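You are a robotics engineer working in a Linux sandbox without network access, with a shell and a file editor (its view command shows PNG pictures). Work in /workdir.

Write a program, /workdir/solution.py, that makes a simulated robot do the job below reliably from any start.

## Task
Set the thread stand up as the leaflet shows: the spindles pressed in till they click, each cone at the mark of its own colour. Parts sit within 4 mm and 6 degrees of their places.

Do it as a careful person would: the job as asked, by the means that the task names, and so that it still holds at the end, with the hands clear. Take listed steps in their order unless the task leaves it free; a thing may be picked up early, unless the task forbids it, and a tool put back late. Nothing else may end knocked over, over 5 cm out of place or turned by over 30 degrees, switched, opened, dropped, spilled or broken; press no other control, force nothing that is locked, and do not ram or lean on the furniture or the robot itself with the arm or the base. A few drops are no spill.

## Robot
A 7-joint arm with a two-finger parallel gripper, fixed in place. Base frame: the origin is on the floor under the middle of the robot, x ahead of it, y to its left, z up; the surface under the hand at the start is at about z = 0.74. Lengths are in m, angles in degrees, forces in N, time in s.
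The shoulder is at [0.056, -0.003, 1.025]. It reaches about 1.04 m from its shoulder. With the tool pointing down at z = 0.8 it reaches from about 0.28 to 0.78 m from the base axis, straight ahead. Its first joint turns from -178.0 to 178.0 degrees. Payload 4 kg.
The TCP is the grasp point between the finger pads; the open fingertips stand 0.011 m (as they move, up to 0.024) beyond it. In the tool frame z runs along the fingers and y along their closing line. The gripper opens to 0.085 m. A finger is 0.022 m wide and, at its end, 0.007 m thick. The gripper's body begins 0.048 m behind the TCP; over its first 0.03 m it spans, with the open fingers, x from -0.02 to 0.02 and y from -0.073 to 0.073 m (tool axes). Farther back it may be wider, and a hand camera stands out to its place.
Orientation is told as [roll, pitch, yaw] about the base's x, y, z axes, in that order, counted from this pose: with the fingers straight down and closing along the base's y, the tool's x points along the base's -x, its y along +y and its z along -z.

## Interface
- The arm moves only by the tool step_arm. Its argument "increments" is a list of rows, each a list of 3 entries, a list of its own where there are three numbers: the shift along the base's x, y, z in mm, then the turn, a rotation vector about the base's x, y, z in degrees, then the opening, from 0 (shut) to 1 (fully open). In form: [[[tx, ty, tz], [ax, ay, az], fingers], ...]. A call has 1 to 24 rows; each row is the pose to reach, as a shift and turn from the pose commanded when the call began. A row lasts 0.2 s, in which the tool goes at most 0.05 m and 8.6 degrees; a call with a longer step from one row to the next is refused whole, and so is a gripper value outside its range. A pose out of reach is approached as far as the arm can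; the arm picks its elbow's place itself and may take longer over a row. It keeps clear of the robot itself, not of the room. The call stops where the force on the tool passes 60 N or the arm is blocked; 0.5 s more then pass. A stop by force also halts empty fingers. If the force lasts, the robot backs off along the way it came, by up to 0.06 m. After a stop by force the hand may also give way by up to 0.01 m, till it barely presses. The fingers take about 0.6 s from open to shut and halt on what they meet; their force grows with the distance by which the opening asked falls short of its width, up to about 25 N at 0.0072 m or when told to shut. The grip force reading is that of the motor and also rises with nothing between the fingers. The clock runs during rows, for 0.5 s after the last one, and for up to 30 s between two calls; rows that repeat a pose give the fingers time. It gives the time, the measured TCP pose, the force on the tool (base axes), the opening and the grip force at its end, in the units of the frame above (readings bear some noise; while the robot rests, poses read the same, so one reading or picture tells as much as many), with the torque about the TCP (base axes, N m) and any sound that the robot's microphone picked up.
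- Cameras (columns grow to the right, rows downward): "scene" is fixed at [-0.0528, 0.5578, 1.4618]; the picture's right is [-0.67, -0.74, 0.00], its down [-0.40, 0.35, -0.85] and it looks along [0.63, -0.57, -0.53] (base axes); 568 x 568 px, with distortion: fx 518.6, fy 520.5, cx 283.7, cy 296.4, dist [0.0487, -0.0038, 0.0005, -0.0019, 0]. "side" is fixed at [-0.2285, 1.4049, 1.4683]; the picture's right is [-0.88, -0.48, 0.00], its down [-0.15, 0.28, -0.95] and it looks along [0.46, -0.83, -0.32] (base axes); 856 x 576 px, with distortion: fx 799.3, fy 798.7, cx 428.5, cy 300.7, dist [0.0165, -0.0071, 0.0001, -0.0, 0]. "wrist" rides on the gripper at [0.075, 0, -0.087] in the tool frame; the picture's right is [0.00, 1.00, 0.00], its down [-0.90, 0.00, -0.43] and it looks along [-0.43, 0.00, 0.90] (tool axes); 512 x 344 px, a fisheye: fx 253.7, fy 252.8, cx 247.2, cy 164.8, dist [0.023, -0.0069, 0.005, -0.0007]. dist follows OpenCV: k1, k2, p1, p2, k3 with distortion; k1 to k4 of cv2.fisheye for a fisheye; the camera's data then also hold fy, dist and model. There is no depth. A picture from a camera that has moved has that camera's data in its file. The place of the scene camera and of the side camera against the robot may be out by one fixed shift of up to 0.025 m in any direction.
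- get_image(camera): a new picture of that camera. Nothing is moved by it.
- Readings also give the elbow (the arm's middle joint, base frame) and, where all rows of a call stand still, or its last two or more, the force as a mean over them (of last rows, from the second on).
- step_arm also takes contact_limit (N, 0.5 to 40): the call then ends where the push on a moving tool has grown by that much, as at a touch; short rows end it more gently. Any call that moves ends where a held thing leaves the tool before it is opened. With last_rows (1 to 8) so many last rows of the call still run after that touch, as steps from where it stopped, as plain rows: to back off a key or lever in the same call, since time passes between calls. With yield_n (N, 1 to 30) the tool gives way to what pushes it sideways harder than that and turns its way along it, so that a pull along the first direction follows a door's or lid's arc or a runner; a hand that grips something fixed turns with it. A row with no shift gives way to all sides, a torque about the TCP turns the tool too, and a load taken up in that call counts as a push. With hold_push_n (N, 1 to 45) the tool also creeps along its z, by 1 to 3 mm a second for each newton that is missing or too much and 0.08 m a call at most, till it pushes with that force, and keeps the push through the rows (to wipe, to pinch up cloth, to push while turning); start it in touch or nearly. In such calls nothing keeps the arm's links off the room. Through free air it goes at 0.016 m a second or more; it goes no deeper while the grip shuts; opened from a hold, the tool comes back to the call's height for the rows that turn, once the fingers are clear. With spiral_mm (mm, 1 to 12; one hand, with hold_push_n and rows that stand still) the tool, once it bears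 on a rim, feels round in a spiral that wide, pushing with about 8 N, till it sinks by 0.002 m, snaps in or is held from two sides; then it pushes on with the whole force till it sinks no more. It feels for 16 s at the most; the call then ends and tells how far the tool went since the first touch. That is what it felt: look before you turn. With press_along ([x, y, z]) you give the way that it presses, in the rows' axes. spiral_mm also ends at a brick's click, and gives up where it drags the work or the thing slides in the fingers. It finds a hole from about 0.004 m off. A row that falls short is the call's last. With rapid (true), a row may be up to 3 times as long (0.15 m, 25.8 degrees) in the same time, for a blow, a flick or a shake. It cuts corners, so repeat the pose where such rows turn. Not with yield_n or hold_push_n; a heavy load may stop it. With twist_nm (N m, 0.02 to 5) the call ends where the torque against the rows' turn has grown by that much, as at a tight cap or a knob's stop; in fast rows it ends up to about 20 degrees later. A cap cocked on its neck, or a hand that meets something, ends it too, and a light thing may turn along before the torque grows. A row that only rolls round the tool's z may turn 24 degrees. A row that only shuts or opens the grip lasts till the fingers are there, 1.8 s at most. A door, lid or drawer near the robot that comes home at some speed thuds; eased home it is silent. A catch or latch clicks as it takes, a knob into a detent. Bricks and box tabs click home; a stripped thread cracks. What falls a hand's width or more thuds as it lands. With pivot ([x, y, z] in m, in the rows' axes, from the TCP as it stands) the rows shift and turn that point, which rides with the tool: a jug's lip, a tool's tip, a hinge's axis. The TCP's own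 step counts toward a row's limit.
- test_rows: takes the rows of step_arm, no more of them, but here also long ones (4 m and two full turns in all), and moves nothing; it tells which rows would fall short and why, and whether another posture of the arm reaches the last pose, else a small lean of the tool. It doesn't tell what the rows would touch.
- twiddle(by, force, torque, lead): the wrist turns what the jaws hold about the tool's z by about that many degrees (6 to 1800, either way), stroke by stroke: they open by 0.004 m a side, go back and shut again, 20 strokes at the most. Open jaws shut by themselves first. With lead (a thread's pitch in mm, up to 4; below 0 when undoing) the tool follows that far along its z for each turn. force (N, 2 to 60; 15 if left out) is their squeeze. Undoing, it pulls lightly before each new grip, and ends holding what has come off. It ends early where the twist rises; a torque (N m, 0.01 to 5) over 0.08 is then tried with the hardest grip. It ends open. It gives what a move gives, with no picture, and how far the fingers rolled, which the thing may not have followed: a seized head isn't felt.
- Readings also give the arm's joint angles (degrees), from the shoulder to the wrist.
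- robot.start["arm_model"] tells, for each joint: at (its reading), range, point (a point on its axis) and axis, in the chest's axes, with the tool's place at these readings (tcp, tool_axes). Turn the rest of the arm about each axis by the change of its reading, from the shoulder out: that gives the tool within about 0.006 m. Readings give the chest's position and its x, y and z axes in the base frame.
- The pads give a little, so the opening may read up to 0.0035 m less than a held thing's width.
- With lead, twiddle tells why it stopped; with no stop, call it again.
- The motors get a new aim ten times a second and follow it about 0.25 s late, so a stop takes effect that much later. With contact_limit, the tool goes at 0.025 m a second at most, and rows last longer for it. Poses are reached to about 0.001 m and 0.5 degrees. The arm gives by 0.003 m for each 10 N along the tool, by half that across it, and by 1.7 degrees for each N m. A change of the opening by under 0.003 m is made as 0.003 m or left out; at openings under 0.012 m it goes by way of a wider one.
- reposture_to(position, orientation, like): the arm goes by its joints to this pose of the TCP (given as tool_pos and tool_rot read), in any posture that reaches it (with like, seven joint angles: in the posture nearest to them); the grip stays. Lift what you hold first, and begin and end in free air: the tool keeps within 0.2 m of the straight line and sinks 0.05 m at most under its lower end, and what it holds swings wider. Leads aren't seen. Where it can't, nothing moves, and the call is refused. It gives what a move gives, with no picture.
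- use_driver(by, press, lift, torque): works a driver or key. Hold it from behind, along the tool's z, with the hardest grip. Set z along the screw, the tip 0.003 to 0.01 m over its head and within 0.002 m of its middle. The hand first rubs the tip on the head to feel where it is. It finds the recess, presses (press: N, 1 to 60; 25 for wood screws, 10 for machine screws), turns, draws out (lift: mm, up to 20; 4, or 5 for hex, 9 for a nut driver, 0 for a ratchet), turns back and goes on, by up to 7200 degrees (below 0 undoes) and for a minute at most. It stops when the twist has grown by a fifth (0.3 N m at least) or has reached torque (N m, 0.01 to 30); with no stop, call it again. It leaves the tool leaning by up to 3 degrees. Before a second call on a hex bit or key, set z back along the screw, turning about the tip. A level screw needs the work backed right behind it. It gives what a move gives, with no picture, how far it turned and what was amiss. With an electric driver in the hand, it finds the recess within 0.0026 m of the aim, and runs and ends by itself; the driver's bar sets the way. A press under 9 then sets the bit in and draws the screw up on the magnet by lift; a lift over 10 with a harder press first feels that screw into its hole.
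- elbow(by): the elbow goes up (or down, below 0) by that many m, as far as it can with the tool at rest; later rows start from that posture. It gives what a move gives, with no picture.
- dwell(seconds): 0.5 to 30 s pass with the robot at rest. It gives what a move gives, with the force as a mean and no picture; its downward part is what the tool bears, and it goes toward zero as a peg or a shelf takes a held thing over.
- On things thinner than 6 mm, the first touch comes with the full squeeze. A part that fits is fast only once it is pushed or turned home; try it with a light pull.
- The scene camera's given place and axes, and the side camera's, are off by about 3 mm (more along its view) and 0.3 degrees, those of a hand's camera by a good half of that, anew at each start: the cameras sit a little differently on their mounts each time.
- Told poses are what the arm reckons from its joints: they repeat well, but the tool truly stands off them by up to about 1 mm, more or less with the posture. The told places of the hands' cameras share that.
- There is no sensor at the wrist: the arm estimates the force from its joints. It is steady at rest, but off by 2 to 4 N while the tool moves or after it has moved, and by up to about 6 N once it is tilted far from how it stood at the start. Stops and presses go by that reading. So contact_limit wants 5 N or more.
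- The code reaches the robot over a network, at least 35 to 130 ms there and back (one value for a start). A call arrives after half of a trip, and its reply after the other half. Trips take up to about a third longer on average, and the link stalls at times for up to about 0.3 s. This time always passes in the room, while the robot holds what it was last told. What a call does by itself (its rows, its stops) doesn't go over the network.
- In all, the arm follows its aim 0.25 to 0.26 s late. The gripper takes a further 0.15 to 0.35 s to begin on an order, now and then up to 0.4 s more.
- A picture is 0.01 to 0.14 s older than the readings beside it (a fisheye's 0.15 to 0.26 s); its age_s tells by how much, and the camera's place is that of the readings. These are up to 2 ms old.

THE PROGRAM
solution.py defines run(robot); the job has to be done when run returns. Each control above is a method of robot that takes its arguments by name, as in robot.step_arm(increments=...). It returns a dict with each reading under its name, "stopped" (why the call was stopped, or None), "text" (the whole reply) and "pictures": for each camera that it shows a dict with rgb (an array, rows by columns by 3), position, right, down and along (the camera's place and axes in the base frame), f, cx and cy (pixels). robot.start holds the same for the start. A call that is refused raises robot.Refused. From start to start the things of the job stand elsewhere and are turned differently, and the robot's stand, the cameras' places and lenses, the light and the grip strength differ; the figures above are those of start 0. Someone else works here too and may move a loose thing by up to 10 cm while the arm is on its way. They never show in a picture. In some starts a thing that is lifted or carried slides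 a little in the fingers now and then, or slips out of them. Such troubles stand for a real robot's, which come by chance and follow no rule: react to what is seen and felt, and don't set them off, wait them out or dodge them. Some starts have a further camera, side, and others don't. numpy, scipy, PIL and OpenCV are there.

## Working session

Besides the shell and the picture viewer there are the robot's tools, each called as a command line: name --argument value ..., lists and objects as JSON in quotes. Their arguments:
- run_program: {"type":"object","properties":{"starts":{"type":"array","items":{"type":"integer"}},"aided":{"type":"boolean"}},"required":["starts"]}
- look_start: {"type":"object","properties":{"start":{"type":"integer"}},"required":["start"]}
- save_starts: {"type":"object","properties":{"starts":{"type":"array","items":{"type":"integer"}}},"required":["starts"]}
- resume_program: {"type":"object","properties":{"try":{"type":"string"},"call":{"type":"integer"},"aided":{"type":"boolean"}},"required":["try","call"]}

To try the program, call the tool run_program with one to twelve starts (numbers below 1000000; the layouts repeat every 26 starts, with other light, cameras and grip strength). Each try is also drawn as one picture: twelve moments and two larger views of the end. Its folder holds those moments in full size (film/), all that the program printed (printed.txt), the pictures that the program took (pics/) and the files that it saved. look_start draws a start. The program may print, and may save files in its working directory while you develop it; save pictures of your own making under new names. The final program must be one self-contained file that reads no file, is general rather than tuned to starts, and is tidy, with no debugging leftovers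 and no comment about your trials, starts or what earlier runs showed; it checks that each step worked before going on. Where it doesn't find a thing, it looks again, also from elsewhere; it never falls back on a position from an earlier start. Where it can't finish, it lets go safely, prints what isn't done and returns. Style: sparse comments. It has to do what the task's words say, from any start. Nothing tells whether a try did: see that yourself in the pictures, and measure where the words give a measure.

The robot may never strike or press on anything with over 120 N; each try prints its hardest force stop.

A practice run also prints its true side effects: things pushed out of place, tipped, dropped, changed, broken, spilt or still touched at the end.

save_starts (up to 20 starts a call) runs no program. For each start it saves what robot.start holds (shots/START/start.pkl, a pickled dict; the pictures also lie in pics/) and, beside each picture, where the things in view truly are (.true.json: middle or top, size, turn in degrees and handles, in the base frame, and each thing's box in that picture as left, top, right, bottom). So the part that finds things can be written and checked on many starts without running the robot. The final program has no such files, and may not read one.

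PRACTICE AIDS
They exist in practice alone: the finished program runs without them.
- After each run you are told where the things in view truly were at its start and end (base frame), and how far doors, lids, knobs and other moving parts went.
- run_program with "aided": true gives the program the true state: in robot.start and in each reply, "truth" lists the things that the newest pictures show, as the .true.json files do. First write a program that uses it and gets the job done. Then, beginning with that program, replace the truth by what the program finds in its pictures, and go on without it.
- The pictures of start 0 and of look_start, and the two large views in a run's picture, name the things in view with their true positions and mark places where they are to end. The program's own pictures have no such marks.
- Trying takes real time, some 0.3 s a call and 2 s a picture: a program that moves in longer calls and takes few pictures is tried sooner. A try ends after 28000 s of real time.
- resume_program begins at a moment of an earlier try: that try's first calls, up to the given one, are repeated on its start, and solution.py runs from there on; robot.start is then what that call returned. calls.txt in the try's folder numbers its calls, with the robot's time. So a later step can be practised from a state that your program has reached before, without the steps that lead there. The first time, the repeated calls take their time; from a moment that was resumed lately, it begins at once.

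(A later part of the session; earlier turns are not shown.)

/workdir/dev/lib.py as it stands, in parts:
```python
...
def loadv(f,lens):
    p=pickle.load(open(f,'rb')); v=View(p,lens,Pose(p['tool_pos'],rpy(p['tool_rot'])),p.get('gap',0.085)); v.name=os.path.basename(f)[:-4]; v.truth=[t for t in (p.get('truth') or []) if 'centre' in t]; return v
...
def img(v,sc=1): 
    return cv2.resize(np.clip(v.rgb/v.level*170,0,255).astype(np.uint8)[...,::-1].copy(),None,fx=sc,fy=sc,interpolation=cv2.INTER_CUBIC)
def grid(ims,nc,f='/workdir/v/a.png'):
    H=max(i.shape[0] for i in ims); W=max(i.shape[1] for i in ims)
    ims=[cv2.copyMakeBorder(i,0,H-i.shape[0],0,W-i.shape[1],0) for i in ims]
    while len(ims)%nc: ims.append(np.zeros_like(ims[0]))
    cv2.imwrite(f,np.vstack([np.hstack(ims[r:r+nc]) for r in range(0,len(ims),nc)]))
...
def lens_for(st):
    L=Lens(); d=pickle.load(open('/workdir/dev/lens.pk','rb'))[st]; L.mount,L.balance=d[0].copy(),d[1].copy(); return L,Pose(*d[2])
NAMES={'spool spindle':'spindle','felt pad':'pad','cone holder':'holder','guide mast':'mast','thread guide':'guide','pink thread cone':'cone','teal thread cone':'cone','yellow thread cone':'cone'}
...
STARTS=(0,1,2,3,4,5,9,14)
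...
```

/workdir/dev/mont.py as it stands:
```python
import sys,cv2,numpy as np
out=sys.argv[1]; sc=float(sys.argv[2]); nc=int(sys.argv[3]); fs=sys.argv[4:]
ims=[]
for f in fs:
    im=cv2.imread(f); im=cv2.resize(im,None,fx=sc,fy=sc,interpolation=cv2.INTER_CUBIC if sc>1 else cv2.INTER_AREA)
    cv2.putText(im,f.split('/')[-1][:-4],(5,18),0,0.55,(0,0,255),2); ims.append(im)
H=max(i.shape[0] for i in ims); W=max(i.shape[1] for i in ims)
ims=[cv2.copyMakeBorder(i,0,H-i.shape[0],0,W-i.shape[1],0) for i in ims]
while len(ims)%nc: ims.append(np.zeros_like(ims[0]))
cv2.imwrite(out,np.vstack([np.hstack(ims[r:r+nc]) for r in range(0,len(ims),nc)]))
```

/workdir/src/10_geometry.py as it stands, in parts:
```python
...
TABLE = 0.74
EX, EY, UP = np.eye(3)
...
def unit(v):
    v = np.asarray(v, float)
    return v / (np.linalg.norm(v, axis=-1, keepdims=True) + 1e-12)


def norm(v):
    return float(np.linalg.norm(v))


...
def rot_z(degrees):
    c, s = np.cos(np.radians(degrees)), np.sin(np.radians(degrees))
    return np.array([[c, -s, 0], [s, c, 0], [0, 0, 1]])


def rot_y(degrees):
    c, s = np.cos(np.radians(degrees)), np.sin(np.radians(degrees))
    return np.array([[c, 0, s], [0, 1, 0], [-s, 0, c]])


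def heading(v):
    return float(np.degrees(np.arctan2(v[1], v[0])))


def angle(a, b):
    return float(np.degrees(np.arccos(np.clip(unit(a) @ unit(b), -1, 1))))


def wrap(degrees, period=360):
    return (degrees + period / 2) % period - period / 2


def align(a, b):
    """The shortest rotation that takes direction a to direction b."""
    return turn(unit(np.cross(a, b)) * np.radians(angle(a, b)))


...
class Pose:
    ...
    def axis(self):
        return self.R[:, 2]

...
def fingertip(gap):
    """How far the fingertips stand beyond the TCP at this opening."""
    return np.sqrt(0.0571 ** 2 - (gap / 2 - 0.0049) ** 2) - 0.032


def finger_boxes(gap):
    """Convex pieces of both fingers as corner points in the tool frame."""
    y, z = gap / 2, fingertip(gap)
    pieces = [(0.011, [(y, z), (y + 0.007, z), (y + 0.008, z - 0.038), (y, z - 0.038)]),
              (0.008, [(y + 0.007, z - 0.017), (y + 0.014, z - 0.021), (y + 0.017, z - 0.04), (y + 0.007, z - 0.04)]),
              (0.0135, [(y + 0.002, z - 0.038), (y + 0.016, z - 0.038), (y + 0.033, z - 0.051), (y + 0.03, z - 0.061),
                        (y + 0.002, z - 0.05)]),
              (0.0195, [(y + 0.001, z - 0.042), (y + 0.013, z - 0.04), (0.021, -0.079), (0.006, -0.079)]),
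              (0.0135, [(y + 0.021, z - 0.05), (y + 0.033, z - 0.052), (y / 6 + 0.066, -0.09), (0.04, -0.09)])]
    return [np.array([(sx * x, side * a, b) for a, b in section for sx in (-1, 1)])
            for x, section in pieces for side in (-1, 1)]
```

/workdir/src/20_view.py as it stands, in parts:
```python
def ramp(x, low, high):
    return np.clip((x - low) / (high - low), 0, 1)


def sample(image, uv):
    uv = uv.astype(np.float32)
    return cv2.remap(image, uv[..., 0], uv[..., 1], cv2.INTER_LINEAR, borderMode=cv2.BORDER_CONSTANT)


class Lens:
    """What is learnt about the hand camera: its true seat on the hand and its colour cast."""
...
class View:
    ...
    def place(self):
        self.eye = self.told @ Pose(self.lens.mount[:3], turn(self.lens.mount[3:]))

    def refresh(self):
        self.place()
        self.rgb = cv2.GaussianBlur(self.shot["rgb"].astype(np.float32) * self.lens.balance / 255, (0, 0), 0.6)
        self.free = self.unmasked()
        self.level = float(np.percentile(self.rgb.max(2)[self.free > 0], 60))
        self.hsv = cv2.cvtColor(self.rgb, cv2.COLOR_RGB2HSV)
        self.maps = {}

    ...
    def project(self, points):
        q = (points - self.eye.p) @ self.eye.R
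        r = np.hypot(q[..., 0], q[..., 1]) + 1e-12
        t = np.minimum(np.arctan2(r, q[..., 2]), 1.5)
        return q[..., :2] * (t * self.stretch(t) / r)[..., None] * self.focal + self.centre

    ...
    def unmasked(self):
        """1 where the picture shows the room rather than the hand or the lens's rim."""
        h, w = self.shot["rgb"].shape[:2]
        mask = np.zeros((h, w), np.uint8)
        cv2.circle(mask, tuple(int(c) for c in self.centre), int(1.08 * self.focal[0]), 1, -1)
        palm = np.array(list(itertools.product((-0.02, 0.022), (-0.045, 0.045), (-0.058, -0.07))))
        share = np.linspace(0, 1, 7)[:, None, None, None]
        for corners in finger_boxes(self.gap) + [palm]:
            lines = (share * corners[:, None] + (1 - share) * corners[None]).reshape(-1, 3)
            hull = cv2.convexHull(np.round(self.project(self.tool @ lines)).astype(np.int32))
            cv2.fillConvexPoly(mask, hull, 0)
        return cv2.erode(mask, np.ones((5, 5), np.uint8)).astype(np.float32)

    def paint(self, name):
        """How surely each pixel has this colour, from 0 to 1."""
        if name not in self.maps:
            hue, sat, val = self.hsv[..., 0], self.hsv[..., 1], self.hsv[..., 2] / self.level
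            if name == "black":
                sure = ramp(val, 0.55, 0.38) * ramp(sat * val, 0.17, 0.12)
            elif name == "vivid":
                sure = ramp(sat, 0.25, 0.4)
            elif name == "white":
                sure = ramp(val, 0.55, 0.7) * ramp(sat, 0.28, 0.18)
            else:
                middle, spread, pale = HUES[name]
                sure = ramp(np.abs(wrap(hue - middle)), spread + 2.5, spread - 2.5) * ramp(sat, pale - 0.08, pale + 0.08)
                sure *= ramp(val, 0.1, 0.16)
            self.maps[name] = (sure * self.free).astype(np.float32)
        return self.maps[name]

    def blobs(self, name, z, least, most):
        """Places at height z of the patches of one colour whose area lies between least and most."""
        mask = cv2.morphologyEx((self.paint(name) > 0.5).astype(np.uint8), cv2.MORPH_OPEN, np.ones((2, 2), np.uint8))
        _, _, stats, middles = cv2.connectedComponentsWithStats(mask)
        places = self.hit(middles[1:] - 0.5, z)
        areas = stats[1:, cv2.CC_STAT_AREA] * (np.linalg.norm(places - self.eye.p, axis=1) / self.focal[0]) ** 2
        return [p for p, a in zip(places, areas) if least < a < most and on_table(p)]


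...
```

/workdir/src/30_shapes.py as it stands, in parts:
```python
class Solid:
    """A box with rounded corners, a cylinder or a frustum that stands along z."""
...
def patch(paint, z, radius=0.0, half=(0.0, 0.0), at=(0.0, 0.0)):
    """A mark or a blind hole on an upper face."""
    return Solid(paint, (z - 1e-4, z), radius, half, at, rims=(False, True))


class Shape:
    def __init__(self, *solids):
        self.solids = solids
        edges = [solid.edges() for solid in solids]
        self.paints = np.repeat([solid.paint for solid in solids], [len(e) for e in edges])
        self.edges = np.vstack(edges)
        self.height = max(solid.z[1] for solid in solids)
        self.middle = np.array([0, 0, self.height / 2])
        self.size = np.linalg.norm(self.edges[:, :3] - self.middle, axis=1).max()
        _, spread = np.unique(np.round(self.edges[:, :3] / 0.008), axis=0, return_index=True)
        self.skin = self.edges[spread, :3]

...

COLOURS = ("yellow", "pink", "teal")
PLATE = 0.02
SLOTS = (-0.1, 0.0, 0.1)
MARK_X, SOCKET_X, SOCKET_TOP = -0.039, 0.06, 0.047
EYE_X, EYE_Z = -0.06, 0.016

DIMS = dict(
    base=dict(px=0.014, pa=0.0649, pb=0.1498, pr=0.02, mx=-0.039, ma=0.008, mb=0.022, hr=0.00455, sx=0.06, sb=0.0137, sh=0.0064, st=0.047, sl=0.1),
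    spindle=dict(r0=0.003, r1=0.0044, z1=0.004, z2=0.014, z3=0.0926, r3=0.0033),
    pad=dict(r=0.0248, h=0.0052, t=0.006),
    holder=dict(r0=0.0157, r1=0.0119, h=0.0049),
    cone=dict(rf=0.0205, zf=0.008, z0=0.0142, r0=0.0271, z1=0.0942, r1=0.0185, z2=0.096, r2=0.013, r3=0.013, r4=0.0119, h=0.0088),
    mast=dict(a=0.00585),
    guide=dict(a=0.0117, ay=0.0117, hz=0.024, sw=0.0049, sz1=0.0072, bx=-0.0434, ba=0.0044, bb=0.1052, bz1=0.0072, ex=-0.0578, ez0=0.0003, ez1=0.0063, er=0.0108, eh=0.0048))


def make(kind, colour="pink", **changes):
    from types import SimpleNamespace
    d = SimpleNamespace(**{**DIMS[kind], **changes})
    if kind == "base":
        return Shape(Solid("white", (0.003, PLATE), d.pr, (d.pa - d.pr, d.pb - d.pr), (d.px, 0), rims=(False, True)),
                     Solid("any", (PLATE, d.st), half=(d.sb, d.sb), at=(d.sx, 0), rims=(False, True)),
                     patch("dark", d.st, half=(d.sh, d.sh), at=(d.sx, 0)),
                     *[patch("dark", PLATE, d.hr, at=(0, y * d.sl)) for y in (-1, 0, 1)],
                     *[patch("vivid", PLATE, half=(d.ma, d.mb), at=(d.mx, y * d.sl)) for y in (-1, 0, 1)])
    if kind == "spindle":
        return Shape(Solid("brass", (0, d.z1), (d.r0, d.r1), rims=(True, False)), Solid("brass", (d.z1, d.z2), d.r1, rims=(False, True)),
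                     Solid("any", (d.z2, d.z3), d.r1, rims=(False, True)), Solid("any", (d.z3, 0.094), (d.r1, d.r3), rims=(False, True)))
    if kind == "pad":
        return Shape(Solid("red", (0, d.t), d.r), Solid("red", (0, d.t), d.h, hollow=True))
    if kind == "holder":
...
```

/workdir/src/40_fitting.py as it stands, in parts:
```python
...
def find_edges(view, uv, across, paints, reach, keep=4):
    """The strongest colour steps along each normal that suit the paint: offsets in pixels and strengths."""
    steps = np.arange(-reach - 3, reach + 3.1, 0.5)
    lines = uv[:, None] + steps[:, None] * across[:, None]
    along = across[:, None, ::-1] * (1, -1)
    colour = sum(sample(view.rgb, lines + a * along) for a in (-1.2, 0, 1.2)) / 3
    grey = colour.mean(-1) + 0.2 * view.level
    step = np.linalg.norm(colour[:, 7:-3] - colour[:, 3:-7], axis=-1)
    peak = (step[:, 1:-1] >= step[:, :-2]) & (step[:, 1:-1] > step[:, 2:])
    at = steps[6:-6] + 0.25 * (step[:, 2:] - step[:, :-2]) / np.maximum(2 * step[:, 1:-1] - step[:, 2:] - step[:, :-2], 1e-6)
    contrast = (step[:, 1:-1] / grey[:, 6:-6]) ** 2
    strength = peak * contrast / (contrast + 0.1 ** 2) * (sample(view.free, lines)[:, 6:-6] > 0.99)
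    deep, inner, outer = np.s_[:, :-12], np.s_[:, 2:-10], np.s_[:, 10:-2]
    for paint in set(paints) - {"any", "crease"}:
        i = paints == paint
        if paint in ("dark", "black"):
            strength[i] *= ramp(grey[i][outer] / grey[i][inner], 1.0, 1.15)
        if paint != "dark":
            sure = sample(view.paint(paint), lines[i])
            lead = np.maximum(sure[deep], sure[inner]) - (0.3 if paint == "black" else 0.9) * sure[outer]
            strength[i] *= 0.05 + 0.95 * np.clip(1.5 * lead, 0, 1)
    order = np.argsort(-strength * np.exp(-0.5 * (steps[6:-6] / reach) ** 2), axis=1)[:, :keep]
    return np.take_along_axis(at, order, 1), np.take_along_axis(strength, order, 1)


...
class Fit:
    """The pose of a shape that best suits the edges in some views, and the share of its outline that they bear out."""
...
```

```bash
cd /workdir && cp src/30_shapes.py dev/shapes_dims_old.py && python - <<'E'
f='/workdir/src/30_shapes.py'; s=open(f).read()
s=s[:s.index('COLOURS = ')]
s=s.replace('''        self.solids = solids
''','''        self.solids = [solid for solid in solids if solid.z[1] - solid.z[0] > 0.001]
''')
s+='''COLOURS = ("yellow", "pink", "teal")
SLOTS = (-0.1, 0.0, 0.1)
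PLATE, MARK_X, SOCKET_X, SOCKET_TOP, EYE_X = 0.02, -0.039, 0.06, 0.047, -0.058
UPPER, LOWER = dict(rims=(False, True)), dict(rims=(True, False))

BASE = Shape(Solid("white", (0, PLATE), 0.02, (0.0449, 0.1298), (0.014, 0), **UPPER),
             Solid("any", (PLATE, SOCKET_TOP), half=(0.0137, 0.0137), at=(SOCKET_X, 0), **UPPER),
             patch("dark", SOCKET_TOP, half=(0.0064, 0.0064), at=(SOCKET_X, 0)),
             *[patch("dark", PLATE, 0.00455, at=(0, y)) for y in SLOTS],
             *[patch("vivid", PLATE, half=(0.008, 0.022), at=(MARK_X, y)) for y in SLOTS])
SPINDLE = Shape(Solid("brass", (0, 0.004), (0.003, 0.0044), **LOWER), Solid("brass", (0.004, 0.014), 0.0044, **UPPER),
                Solid("any", (0.014, 0.0926), 0.0044, **UPPER), Solid("any", (0.0926, 0.094), (0.0044, 0.0033), **UPPER))
PAD = Shape(Solid("red", (0, 0.006), 0.0248), Solid("red", (0, 0.006), 0.0052, hollow=True))
HOLDER = Shape(Solid("black", (0, 0.045), (0.0157, 0.0119)), patch("dark", 0.045, 0.0049))
MAST = Shape(Solid("any", (0, 0.25), half=(0.00585, 0.00585)))


def cone_shape(colour):
    return Shape(Solid("any", (0, 0.009), 0.0205, **LOWER), Solid(colour, (0.009, 0.0142), (0.021, 0.0271), **LOWER),
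                 Solid(colour, (0.0142, 0.0942), (0.0271, 0.0185)), Solid(colour, (0.0942, 0.096), (0.0185, 0.013), **UPPER),
                 Solid("any", (0.096, 0.108), (0.013, 0.0119), **UPPER), patch("dark", 0.108, 0.0088))


def guide_shape(colours):
    return Shape(Solid("black", (0, 0.0235), half=(0.0117, 0.0117)),
                 Solid("black", (0, 0.0072), half=(0.014, 0.005), at=(-0.0255, 0)),
                 Solid("black", (0, 0.0072), half=(0.0044, 0.105), at=(-0.0437, 0)),
                 *[Solid(colour, (0, 0.0062), radius, at=(EYE_X, y), hollow=hollow)
                   for colour, y in zip(colours, SLOTS) for radius, hollow in ((0.0108, False), (0.0048, True))])
'''
open(f,'w').write(s)
E
cat >> dev/lib.py <<'E'
_S={'base':BASE,'spindle':SPINDLE,'pad':PAD,'holder':HOLDER,'mast':MAST,'guide':guide_shape(COLOURS),**{c:cone_shape(c) for c in COLOURS}}
def make(kind,col='pink'): return _S[col if kind=='cone' else kind]
E
cat > dev/t7.py <<'E'
from lib import *
ims=[]
for st,n in ((1,'09_1c'),(3,'06_0d'),(0,'00_0e'),(4,'sv2'),(5,'13_0d'),(14,'05_0d')):
    L,b=lens_for(st); v=loadv(f'/workdir/runs/007_start{st}/{n}.pkl',L); im=img(v,1.6); im=np.clip(255*(im/255.)**0.6,0,255).astype(np.uint8)
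    cs,_=cv2.findContours(cv2.resize(v.free,None,fx=1.6,fy=1.6).astype(np.uint8),cv2.RETR_LIST,cv2.CHAIN_APPROX_NONE); cv2.drawContours(im,cs,-1,(0,255,0),1); ims.append(im[250:])
grid(ims,2)
E
cd dev && python t7.py && python mont.py ../v/b.png 1 2 ../runs/007_start{1,2}/end.png
```

```text
(no output)
```

View /workdir/v/a.png

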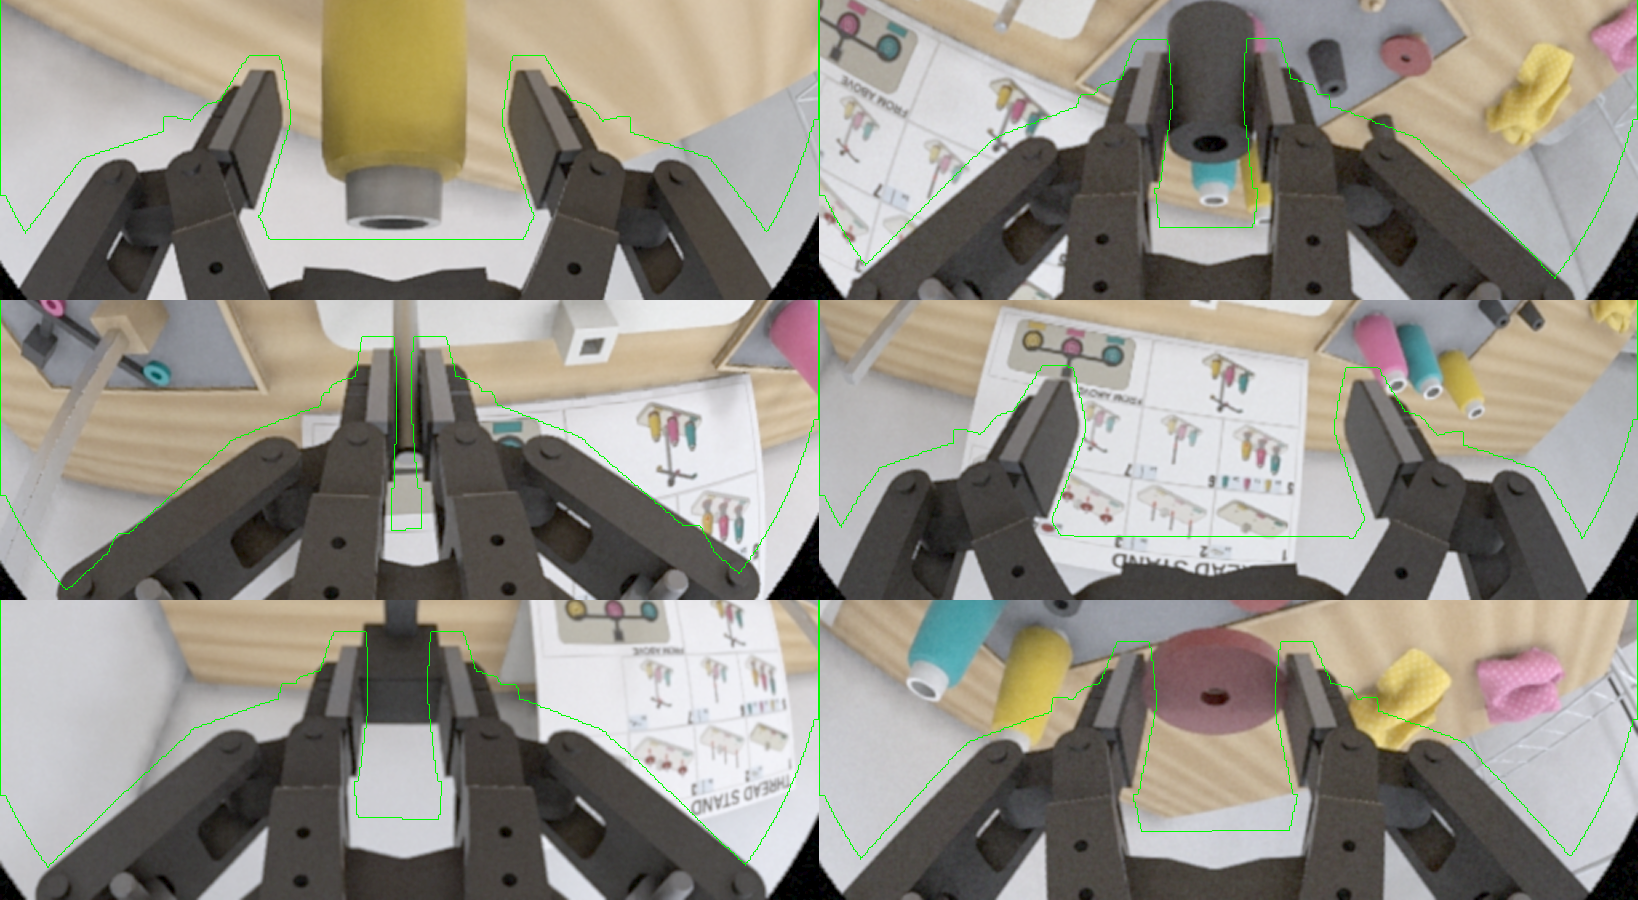

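View /workdir/v/b.png

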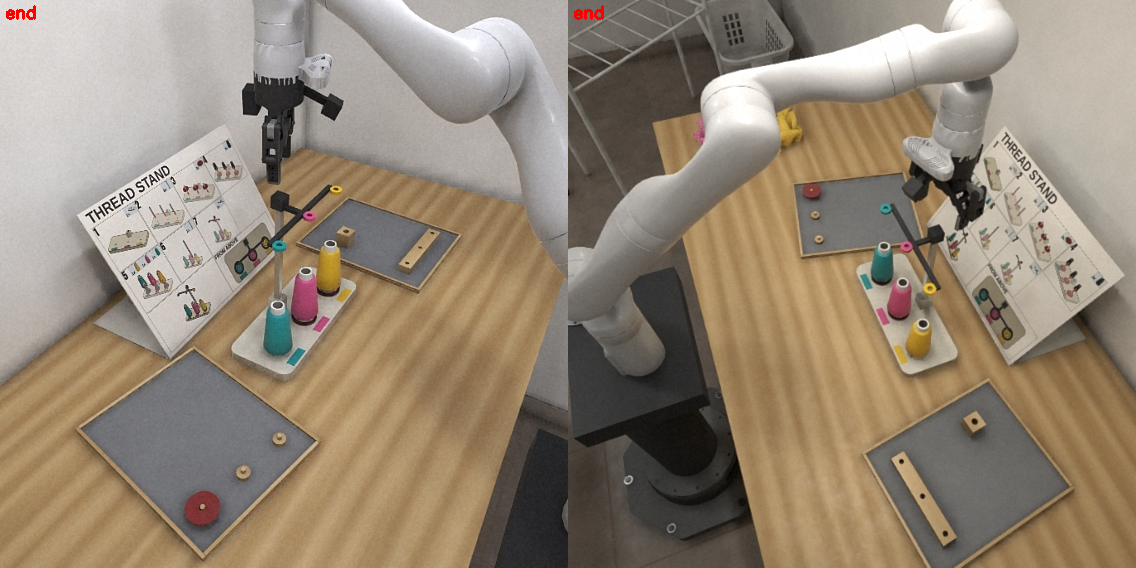

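```bash
cd /workdir && python - <<'E'
f='/workdir/src/10_geometry.py'; s=open(f).read()
s=s.replace("return np.sqrt(0.0571 ** 2 - (gap / 2 - 0.0049) ** 2) - 0.032","return float(np.interp(gap, [0.02, 0.04, 0.06, 0.085], [0.024, 0.0222, 0.0187, 0.011]))")
s=s.replace("(y / 6 + 0.066, -0.09), (0.04, -0.09)","(0.071, -0.085), (0.04, -0.09)")
open(f,'w').write(s)
f='/workdir/src/20_view.py'; s=open(f).read()
s=s.replace("(-0.02, 0.022), (-0.045, 0.045), (-0.058, -0.07)","(-0.02, 0.02), (-0.045, 0.045), (-0.064, -0.075)").replace("np.ones((5, 5), np.uint8)","np.ones((3, 3), np.uint8)")
open(f,'w').write(s)
f='/workdir/src/40_fitting.py'; s=open(f).read()
open(f,'w').write(s)
E
cat > src/50_finding.py <<'E'


class Part:
    """A part of the kit, with its pose where that is known."""

    def __init__(self, kind, shape, colour=None):
        self.kind, self.shape, self.colour = kind, shape, colour
        self.pose, self.mounted = None, False

    @property
    def name(self):
        return f"{self.colour} {self.kind}" if self.colour else self.kind

    @property
    def middle(self):
        return self.pose @ self.shape.middle

    @property
    def round(self):
        return self.kind not in ("mast", "guide")


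def resting(shape, middle, tilt, toward, level=TABLE + 0.003):
    """A shape with its top tipped toward a heading, lying on the level under the given place."""
    R = rot_z(toward) @ rot_y(tilt)
    p = middle - R @ shape.middle
    return Pose([p[0], p[1], level - (shape.skin @ R.T)[:, 2].min()], R)


def refit(part, guess, views, shift, tilt, screens=()):
    """Fits a part near a guess; what is nearly upright is taken to stand."""
    own = 0.01 if part.round else 4
    fit = Fit(part.shape, guess, views, shift, (tilt, tilt, own), guess.R, screens=screens)
    if fit.support and fit.pose.tilt < 4 and part.kind != "pad":
        R = align(fit.pose.axis, UP) @ fit.pose.R
        upright = Pose(fit.pose @ part.shape.middle - R @ part.shape.middle, R)
        again = Fit(part.shape, upright, views, 0.0015, (0.5, 0.5, own), upright.R, screens=screens, rounds=2)
        return again if again.support > fit.support - 0.03 else fit
    return fit


def distinct(places, apart):
    kept = []
    for p in places:
        if all(norm((p - q)[:2]) > apart for q in kept):
            kept.append(p)
    return kept


def rows_of_three(views, z, least, most):
    """Guesses at a thing with three coloured spots in a row: the middle spot's place and the row's heading."""
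    guesses = []
    for view in views:
        spots = [(colour, p) for colour in COLOURS for p in view.blobs(colour, z, least, most)]
        for (one, a), (other, b) in itertools.permutations(spots, 2):
            if one != other and abs(norm(a - b) - 0.1) < 0.012:
                third = any(norm(2 * b - a - p) < 0.02 for _, p in spots)
                guesses.append((not third, Pose(b, rot_z(heading(b - a) - 90))))
                guesses.append((True, Pose(a, rot_z(heading(b - a) - 90))))
    kept = []
    for _, pose in sorted(guesses, key=lambda guess: guess[0]):
        if all(norm(pose.p - other.p) > 0.015 or abs(wrap(pose.yaw - other.yaw)) > 15 for other in kept):
            kept.append(pose)
    return kept[:16]


def find_base(views, screens=()):
    best = None
    for row in rows_of_three(views, TABLE + PLATE, 2.5e-4, 1.2e-3):
        guess = Pose(row @ [-MARK_X, 0, -PLATE], row.R)
        fit = Fit(BASE, guess, views, (0.005, 0.005, 0.002), (0.2, 0.2, 2), screens=screens)
        if fit.support > 0.4 and (best is None or fit.support > best.support):
            best = fit
    return best and Pose([*best.pose.p[:2], TABLE], rot_z(best.pose.yaw))


def mark_colours(base, views):
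    spots = [base @ [[MARK_X, y + step, PLATE] for step in (-0.012, 0, 0.012)] for y in SLOTS]
    seen = [{colour: sum(sample(v.paint(colour), v.project(points)[None]).sum() for v in views) for colour in COLOURS}
            for points in spots]
    return max(itertools.permutations(COLOURS), key=lambda order: sum(s[c] for s, c in zip(seen, order)))


def ridges(views, points, axis, radius):
    """How much it looks as if a bright metal rod ran through each point along the axis."""
    total = seen = 0
    for view in views:
        side = (radius + 0.003) * unit(np.cross(axis, points - view.eye.p))
        pixels = [view.project(points + k * side) for k in (-1, 0, 1)]
        left, middle, right = (sample(view.rgb, uv) for uv in pixels)
        value = middle.max(-1) + 1e-6
        step = np.minimum(np.linalg.norm(middle - left, axis=-1), np.linalg.norm(middle - right, axis=-1)) / (value + 0.1)
        metal = ramp(1 - middle.min(-1) / value, 0.55, 0.4) * ramp(value / view.level, 0.3, 0.45)
        free = sample(view.free, pixels[0]) * sample(view.free, pixels[2])
        total, seen = total + free * metal * step / (step + 0.15), seen + free
    return (total / (seen + 1)).astype(np.float32)


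def peaks(score, count):
    top = np.argwhere((score == cv2.dilate(score, np.ones((9, 9), np.uint8))) & (score > 0.1))
    return [tuple(i) for i in top[np.argsort(-score[tuple(top.T)])[:count]]]


def table_grid(z):
    x, y = np.meshgrid(np.arange(0.28, 0.92, 0.003), np.arange(-0.75, 0.6, 0.003), indexing="ij")
    return np.dstack([x, y, np.full(x.shape, z)])


def standing_rods(shape, views, count):
    heights = np.linspace(TABLE + 0.045, TABLE + shape.height - 0.005, 7)
    score = np.mean([ridges(views, table_grid(z), UP, 0.005) for z in heights], axis=0)
    grid = table_grid(TABLE + 0.006)
    return [Pose(grid[i]) for i in peaks(score, count)]


def lying_rods(shape, views, count):
    grid, scores = table_grid(TABLE + 0.008), []
    reach = int(0.45 * shape.height / 0.003)
    headings = np.arange(0, 180, 3)
    for toward in headings:
        way = rot_z(toward) @ EX
        if toward % 15 == 0:
            ridge = ridges(views, grid, rot_z(toward + 6) @ EX, 0.005)
        line = np.zeros((2 * reach + 1,) * 2, np.float32)
        cv2.line(line, *[tuple(int(round(reach * (1 + k * c))) for c in way[1::-1]) for k in (-1, 1)], 1)
        scores.append(cv2.filter2D(ridge, -1, line / line.sum()))
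    best = np.argmax(scores, axis=0)
    return [resting(shape, grid[i], 90, headings[best[i]]) for i in peaks(np.max(scores, axis=0), count)]


def guesses(part, views, thorough):
    """Poses worth trying for a part, with the doubt in their place and tilt: first as it usually stands, then fallen."""
    shape, around = part.shape, range(0, 360, 30)

    def spots(paint, z, least, most, apart):
        return distinct([p for view in views for p in view.blobs(paint, z, least, most)], apart)

    if part.kind == "guide":
        return [(Pose(row @ [-EYE_X, 0, -0.006], row.R), 0.008, 10 if thorough else 2)
                for z in ((0.03, 0.06, 0.12) if thorough else (0.01,)) for row in rows_of_three(views, TABLE + z, 8e-5, 7e-4)]
    if part.kind == "mast" and not thorough:
        return [(pose @ Pose([0, 0, 0], rot_z(yaw)), 0.003, 1) for pose in standing_rods(shape, views, 4) for yaw in (-30, 0, 30)]
    if part.kind == "mast":
        return [(pose, (0.006, 0.004, 0.02), 4) for pose in lying_rods(shape, views, 12)]
    if part.kind == "spindle" and not thorough:
        return [(pose, 0.003, 1) for pose in standing_rods(shape, views, 10)]
    if part.kind == "spindle":
        return [(resting(shape, tip + rot_z(a) @ [0.04, 0, 0], 90, a), 0.005, 6)
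                for tip in spots("brass", TABLE + 0.008, 3e-5, 2.5e-4, 0.012) for a in range(0, 360, 20)]
    if part.kind == "pad":
        seeds = spots("red", TABLE + 0.015, 3e-4, 4e-3, 0.015)
        if not thorough:
            return [(Pose(p), 0.006, 4) for p in seeds]
        return [(resting(shape, p, tilt, a), 0.008, 15) for p in seeds for tilt in (25, 60) for a in around[::2]]
    if part.kind == "holder":
        seeds = spots("black", TABLE + 0.022, 3e-4, 3e-3, 0.015)
        stances = [(95, a, 10) for a in around] if thorough else [(0, 0, 8), (180, 0, 8)]
        return [(resting(shape, p, tilt, a), 0.006, doubt) for p in seeds for tilt, a, doubt in stances]
    seeds = spots(part.colour, TABLE + (0.035 if thorough else 0.06), 9e-4, 9e-3, 0.025)
    stances = [(96, a, 10) for a in around] + [(45, a, 15) for a in around[::2]] if thorough else [(0, 0, 4)]
    return [(resting(shape, p, tilt, a), 0.011, doubt) for p in seeds for tilt, a, doubt in stances]
E
cat > dev/t8.py <<'E'
from lib import *
sys.path.insert(0,'/workdir'); os.chdir('/workdir')
for st in STARTS:
    L0,b=lens_for(st); L=Lens()
    V=[loadv(f'/workdir/runs/007_start{st}/sv{i}.pkl',L) for i in range(5)]; t0=time.time()
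    base=find_base(V); print('==',st,(base.p-b.p)*1e3,round(base.yaw,1),mark_colours(base,V),round(time.time()-t0,1))
    L.balance=L0.balance; L.mount=L0.mount
    for v in V: v.refresh()
    T=[t for v in V for t in v.truth if t['name'] in NAMES]
    for kind,col in (('mast',None),('spindle',None),('pad',None),('holder',None),('guide',None),('cone','yellow'),('cone','pink'),('cone','teal')):
        P=Part(kind,make(kind,col),col); t0=time.time(); R=[]
        TT=[t for t in T if NAMES[t['name']]==kind and (col is None or col in t['name'])]
        for th in (0,1) if any(t['tilt']>20 for t in TT) else (0,):
          for g,s,t in guesses(P,V,th):
            f=refit(P,g,V,s,t); c=f.pose@(P.shape.middle if kind!='guide' else [-.0285,0,.012]); e=min(norm(c-t['centre']) for t in TT); R.append((f.support,e,c,f.pose.tilt))
        R.sort(key=lambda r:-r[0]); K=[]
        for r in R:
            if all(norm(r[2]-k[2])>0.02 for k in K): K.append(r)
        print(f' {kind[:4]}{(col or " ")[0]} {len(R)}g {time.time()-t0:.0f}s:',' '.join(f'{r[0]:.2f}/{r[1]*1e3:.0f}'+(f't{r[3]:.0f}' if r[3]>5 else '') for r in K[:5 if kind in('spindle','pad','holder') else 2]),end=' |')
    print()
E
cd dev && python t8.py
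```

```text
== 0 [-4.09  2.52  0.11] 0.1 ('yellow', 'pink', 'teal') 1.5
 mast  12g 2s: 0.42/553 0.31/579 | spin  10g 2s: 0.37/499 0.36/507 0.31/168 0.27/561 0.26/476 | pad  3g 0s: 0.72/2 0.70/2 0.67/2 | hold  30g 1s: 0.84/2 0.82/2 0.81/2 0.32/583t172 0.29/338 | guid  16g 7s: 0.65/2 0.36/34 | coney 2g 0s: 0.56/1 | conep 3g 0s: 0.60/2 0.22/559t12 | conet 2g 0s: 0.60/2 0.21/34t8 |
== 1 [-0.94 -0.8   0.34] -0.0 ('yellow', 'pink', 'teal') 1.4
 mast  12g 2s: 0.53/2 0.45/560 | spin  10g 2s: 0.52/2 0.39/155 0.34/503 0.32/32 0.32/473 | pad  3g 0s: 0.70/1 0.69/1 0.66/2 | hold  36g 2s: 0.89/1 0.85/2 0.80/2 0.30/357t16 0.27/557 | guid  16g 7s: 0.69/1 0.38/31 | coney 2g 0s: 0.47/2 | conep 3g 0s: 0.62/2 0.21/541 | conet 1g 0s: 0.60/2 |
== 2 [-1.19  0.07  0.16] 0.0 ('yellow', 'pink', 'teal') 1.9
 mast  12g 2s: 0.54/2 0.30/449 | spin  10g 2s: 0.56/3 0.42/530 0.40/19 0.39/12 0.31/154 | pad  3g 0s: 0.65/3 0.62/2 0.61/3 | hold  18g 1s: 0.80/1 0.77/0 0.74/0 0.28/388 0.28/367 | guid  16g 7s: 0.71/2 0.39/31 | coney 2g 0s: 0.42/2 0.12/47 | conep 2g 0s: 0.55/1 0.18/555t7 | conet 1g 0s: 0.54/2 |
== 3 [-0.22 -2.67 -0.94] -0.2 ('yellow', 'pink', 'teal') 1.7
 mast  12g 2s: 0.54/1 0.32/551 | spin  10g 3s: 0.58/2 0.40/520 0.35/537 0.33/154 0.33/661 | pad  3g 0s: 0.71/2 0.68/2 0.65/3 | hold  32g 2s: 0.86/2 0.86/1 0.78/2 0.34/498t6 0.29/349t6 | guid  16g 8s: 0.70/1 0.38/32 | coney 1g 0s: 0.50/2 | conep 3g 0s: 0.66/1 0.19/478t8 | conet 1g 0s: 0.58/1 |
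== 4 [ 0.98 -1.95 -0.68] -0.1 ('yellow', 'pink', 'teal') 1.8
 mast  12g 2s: 0.59/1 0.31/348 | spin  10g 3s: 0.61/2 0.59/1 0.58/1 0.38/447 0.34/590 | pad  4g 0s: 0.68/2 0.66/1 0.64/2 0.15/326 | hold  34g 2s: 0.85/3 0.81/4 0.64/3 0.29/481 0.24/551t11 | guid  16g 9s: 0.72/3 0.39/33 | coney 2g 0s: 0.46/2 | conep 2g 0s: 0.61/3 0.20/550t5 | conet 1g 0s: 0.53/2 |
== 5 [-4.18  0.75  0.32] -0.1 ('yellow', 'pink', 'teal') 1.9
 mast  12g 2s: 0.51/2 0.33/578 | spin  10g 2s: 0.55/4 0.37/488 0.31/526 0.29/156 0.28/467 | pad  4g 0s: 0.68/3 0.66/3 0.62/4 0.12/288 | hold  32g 2s: 0.80/2 0.77/3 0.76/3 0.29/384t175 0.20/543t8 | guid  16g 8s: 0.66/1 0.35/31 | coney 1g 0s: 0.51/4 | conep 2g 0s: 0.56/3 0.19/566t8 | conet 1g 0s: 0.58/3 |
== 9 [0.51 0.44 0.95] 0.2 ('yellow', 'pink', 'teal') 1.8
 mast  12g 2s: 0.61/2 0.24/571 | spin  10g 3s: 0.55/3 0.41/155 0.38/471 0.31/596 0.31/442 | pad  4g 0s: 0.65/3 0.64/3 0.60/3 0.14/309 | hold  34g 2s: 0.83/2 0.81/2 0.67/2 0.22/431 0.21/490t19 | guid  16g 8s: 0.68/1 0.37/30 | coney 20g 2s: 0.49/3t97 0.28/30t31 | conep 3g 0s: 0.55/2 0.22/558t9 | conet 1g 0s: 0.56/2 |
== 14 [-2.35 -0.39 -0.5 ] 0.1 ('yellow', 'pink', 'teal') 2.5
 mast  12g 2s: 0.53/3 0.39/212 | spin  10g 2s: 0.52/4 0.49/7 0.39/491 0.33/157 0.32/616 | pad  4g 0s: 0.66/1 0.65/1 0.62/1 0.15/288 | hold  38g 2s: 0.81/1 0.73/1 0.72/2 0.27/413t175 0.22/355t179 | guid  16g 8s: 0.66/3 0.37/31 | coney 3g 0s: 0.47/2 0.18/295 | conep 39g 4s: 0.50/1t97 0.29/24t53 | conet 1g 0s: 0.56/1 |
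```

```bash
cd /workdir/dev && cat > t9.py <<'E'
from lib import *
ims=[]
for st in (0,3,14):
    L,b=lens_for(st); V=[loadv(f'/workdir/runs/007_start{st}/sv{i}.pkl',L) for i in range(5)]
    T=[t for v in V for t in v.truth if t['name'] in NAMES]
    for kind in ('spindle','mast'):
        shape=make(kind)
        heights = np.linspace(TABLE + 0.045, TABLE + shape.height - 0.005, 7)
        score = np.mean([ridges(V, table_grid(z), UP, 0.005) for z in heights], axis=0)
        im=cv2.cvtColor(cv2.resize(np.clip(score*600,0,255).astype(np.uint8),None,fx=1.6,fy=1.6),cv2.COLOR_GRAY2BGR)
        for t in T:
            if NAMES[t['name']]==kind: cv2.circle(im,(int((t['centre'][1]+.75)/.003*1.6),int((t['centre'][0]-.28)/.003*1.6)),10,(0,255,0))
        ims.append(im)
grid(ims,2)
grid([img(v,1.5)[:400] for v in (loadv(f'/workdir/runs/007_start{st}/sv0.pkl',lens_for(st)[0]) for st in (0,3))],2,'/workdir/v/b.png')
E
python t9.py
```

```text
(no output)
```

View /workdir/v/a.png

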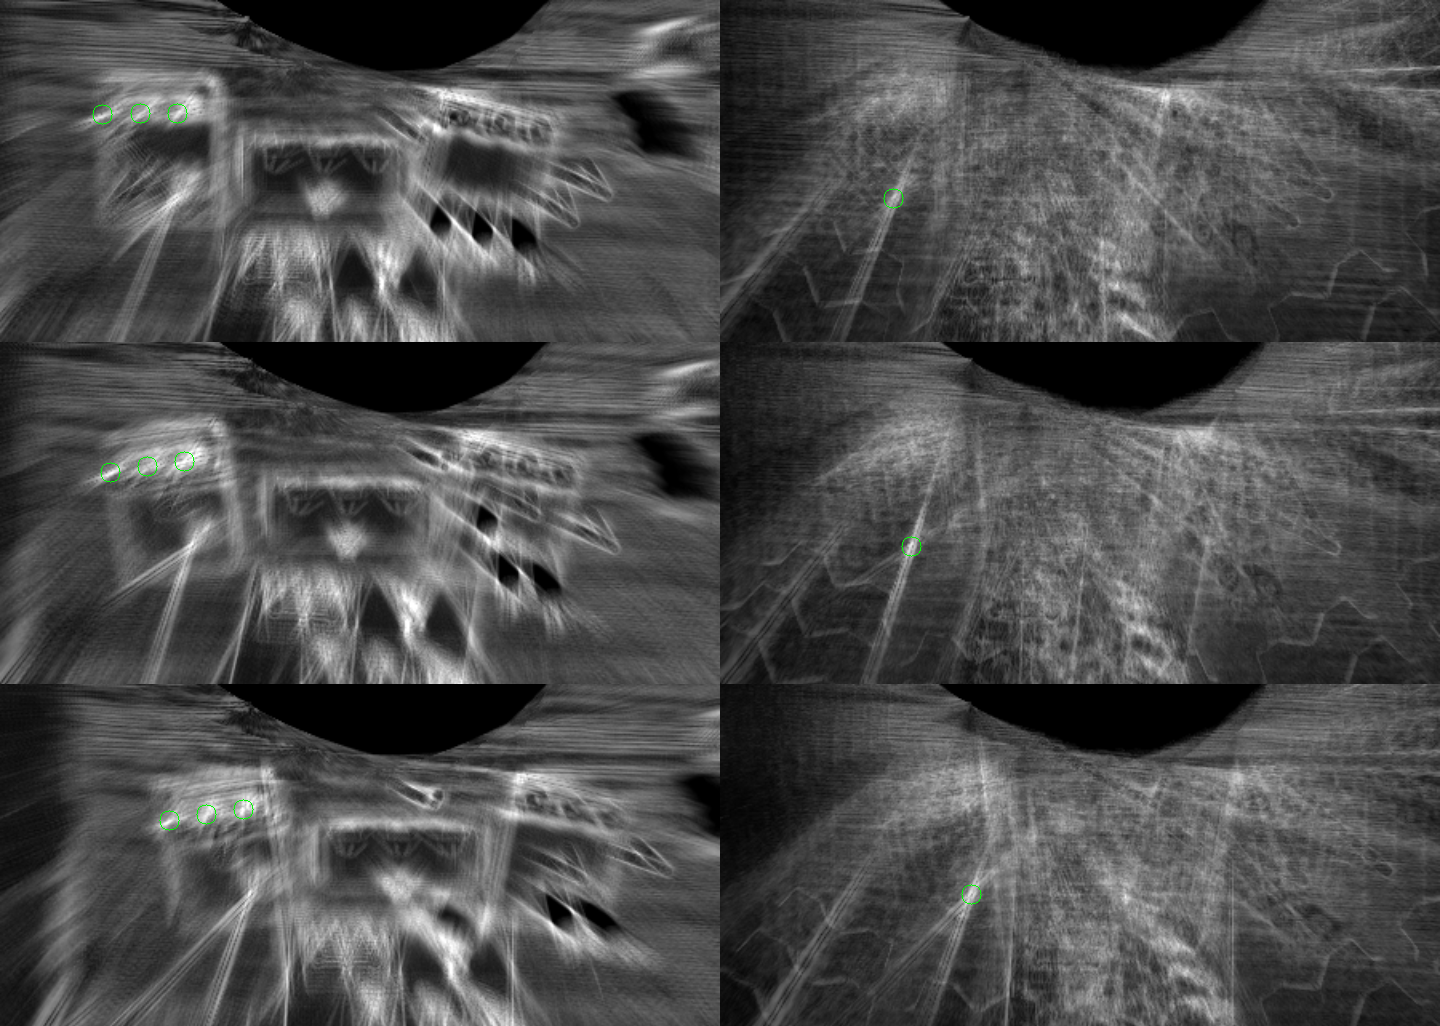

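View /workdir/v/b.png

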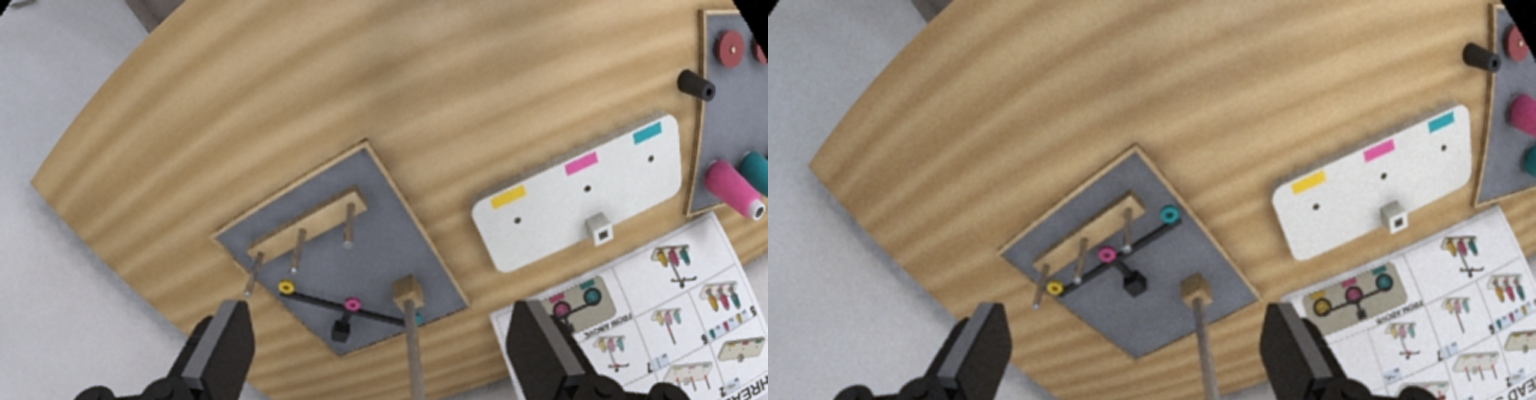

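```bash
cd /workdir && python - <<'E'
f='/workdir/src/20_view.py'; s=open(f).read()
s=s.replace('''    def blobs(self''','''    def grain(self):
        """Strength and direction of the picture's edges, as the two parts of the doubled angle."""
        if "grain" not in self.maps:
            gx, gy = (cv2.Sobel(self.rgb, -1, *d) / 4 for d in ((1, 0), (0, 1)))
            terms = [cv2.GaussianBlur(t.sum(2), (0, 0), 0.8) for t in (gx * gx - gy * gy, 2 * gx * gy, gx * gx + gy * gy)]
            faint = 0.08 * (self.rgb.mean(2) + 0.2 * self.level)
            self.maps["grain"] = np.dstack(terms[:2]) * (self.free / (terms[2] + faint ** 2))[..., None]
        return self.maps["grain"]

    def blobs(self''')
open(f,'w').write(s)
f='/workdir/src/40_fitting.py'; s=open(f).read()
s=s.replace('''    colour = sum(sample(view.rgb, lines + a * along) for a in (-1.2, 0, 1.2)) / 3
''','''    before, middle, after = (sample(view.rgb, lines + a * along) for a in (-1.2, 0, 1.2))
    colour = (before + middle + after) / 3
''')
s=s.replace('''    strength = peak * contrast / (contrast + 0.1 ** 2) *''','''    skew = (np.linalg.norm(after - before, axis=-1)[:, 6:-6] / grey[:, 6:-6]) ** 2
    strength = peak * contrast / (contrast + 3 * skew + 0.08 ** 2) *''')
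open(f,'w').write(s)
f='/workdir/src/50_finding.py'; s=open(f).read()
a=s.index("def ridges"); b=s.index("def peaks")
s=s[:a]+'''def ridges(views, points, axis, radius):
    """How much it looks as if a metal rod ran through each point along the axis."""
    total = seen = 0
    for view in views:
        side = radius * unit(np.cross(axis, points - view.eye.p))
        left, right = view.project(points - side), view.project(points + side)
        x, y = np.moveaxis(unit(right - left), -1, 0)
        edge = np.minimum(*[(sample(view.grain(), uv) * np.dstack([x * x - y * y, 2 * x * y])).sum(-1) for uv in (left, right)])
        metal = sample(view.paint("metal"), (left + right) / 2)
        total, seen = total + metal * np.maximum(edge, -0.1), seen + sample(view.free, left) * sample(view.free, right)
    return (total / (seen + 1)).astype(np.float32)


'''+s[b:]
s=s.replace("(score > 0.1)","(score > 0.03)").replace("ridges(views, table_grid(z), UP, 0.005)","ridges(views, table_grid(z), UP, radius)").replace("rot_z(toward + 6) @ EX, 0.005)","rot_z(toward + 6) @ EX, radius)")
s=s.replace("def standing_rods(shape, views","def standing_rods(shape, radius, views").replace("def lying_rods(shape, views","def lying_rods(shape, radius, views")
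s=s.replace("standing_rods(shape, views, 4)","standing_rods(shape, 0.0065, views, 6)").replace("lying_rods(shape, views, 12)","lying_rods(shape, 0.0065, views, 12)").replace("standing_rods(shape, views, 10)","standing_rods(shape, 0.0044, views, 24)")
s=s.replace("np.arange(0.28, 0.92, 0.003), np.arange(-0.75, 0.6, 0.003)","np.arange(0.3, 0.86, GRID), np.arange(-0.72, 0.56, GRID)").replace("shape.height / 0.003","shape.height / GRID").replace("def table_grid","GRID = 0.0025\n\n\ndef table_grid")
open(f,'w').write(s)
f='/workdir/src/20_view.py'; s=open(f).read()
s=s.replace('''            elif name == "white":''','''            elif name == "metal":
                sure = ramp(sat, 0.55, 0.4) * ramp(val, 0.3, 0.45)
            elif name == "white":''')
open(f,'w').write(s)
E
cd dev && sed -i "s/UP, 0.005)/UP, .0044 if kind=='spindle' else .0065)/; s/\.003\*1.6/GRID*1.3/g; s/fx=1.6,fy=1.6/fx=1.3,fy=1.3/; s/+.75)/+.72)/; s/-.28)/-.3)/" t9.py && python t9.py && sed -i "s/for kind,col in (\(.*\)):$/for kind,col in (\1)[:int(sys.argv[1])]:/" t8.py && python t8.py 2
```

```text
== 0 [-4.1   2.51  0.11] 0.1 ('yellow', 'pink', 'teal') 1.7
 mast  18g 2s: 0.43/2 0.40/538 | spin  24g 3s: 0.47/1 0.40/3 0.39/2 0.32/20 0.31/499 |
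== 1 [-0.93 -0.81  0.34] -0.0 ('yellow', 'pink', 'teal') 1.5
 mast  18g 2s: 0.46/2 0.41/554 | spin  24g 3s: 0.43/2 0.41/2 0.32/156 0.31/8 0.28/495 |
== 2 [-1.19  0.07  0.16] 0.0 ('yellow', 'pink', 'teal') 2.1
 mast  18g 2s: 0.49/2 0.41/29 | spin  24g 3s: 0.45/3 0.42/5 0.32/12 0.32/19 0.25/59 |Traceback (most recent call last):
  File "/workdir/dev/t8.py", line 6, in <module>
    base=find_base(V); print('==',st,(base.p-b.p)*1e3,round(base.yaw,1),mark_colours(base,V),round(time.time()-t0,1))
                                      ^^^^^^
AttributeError: 'NoneType' object has no attribute 'p'
```

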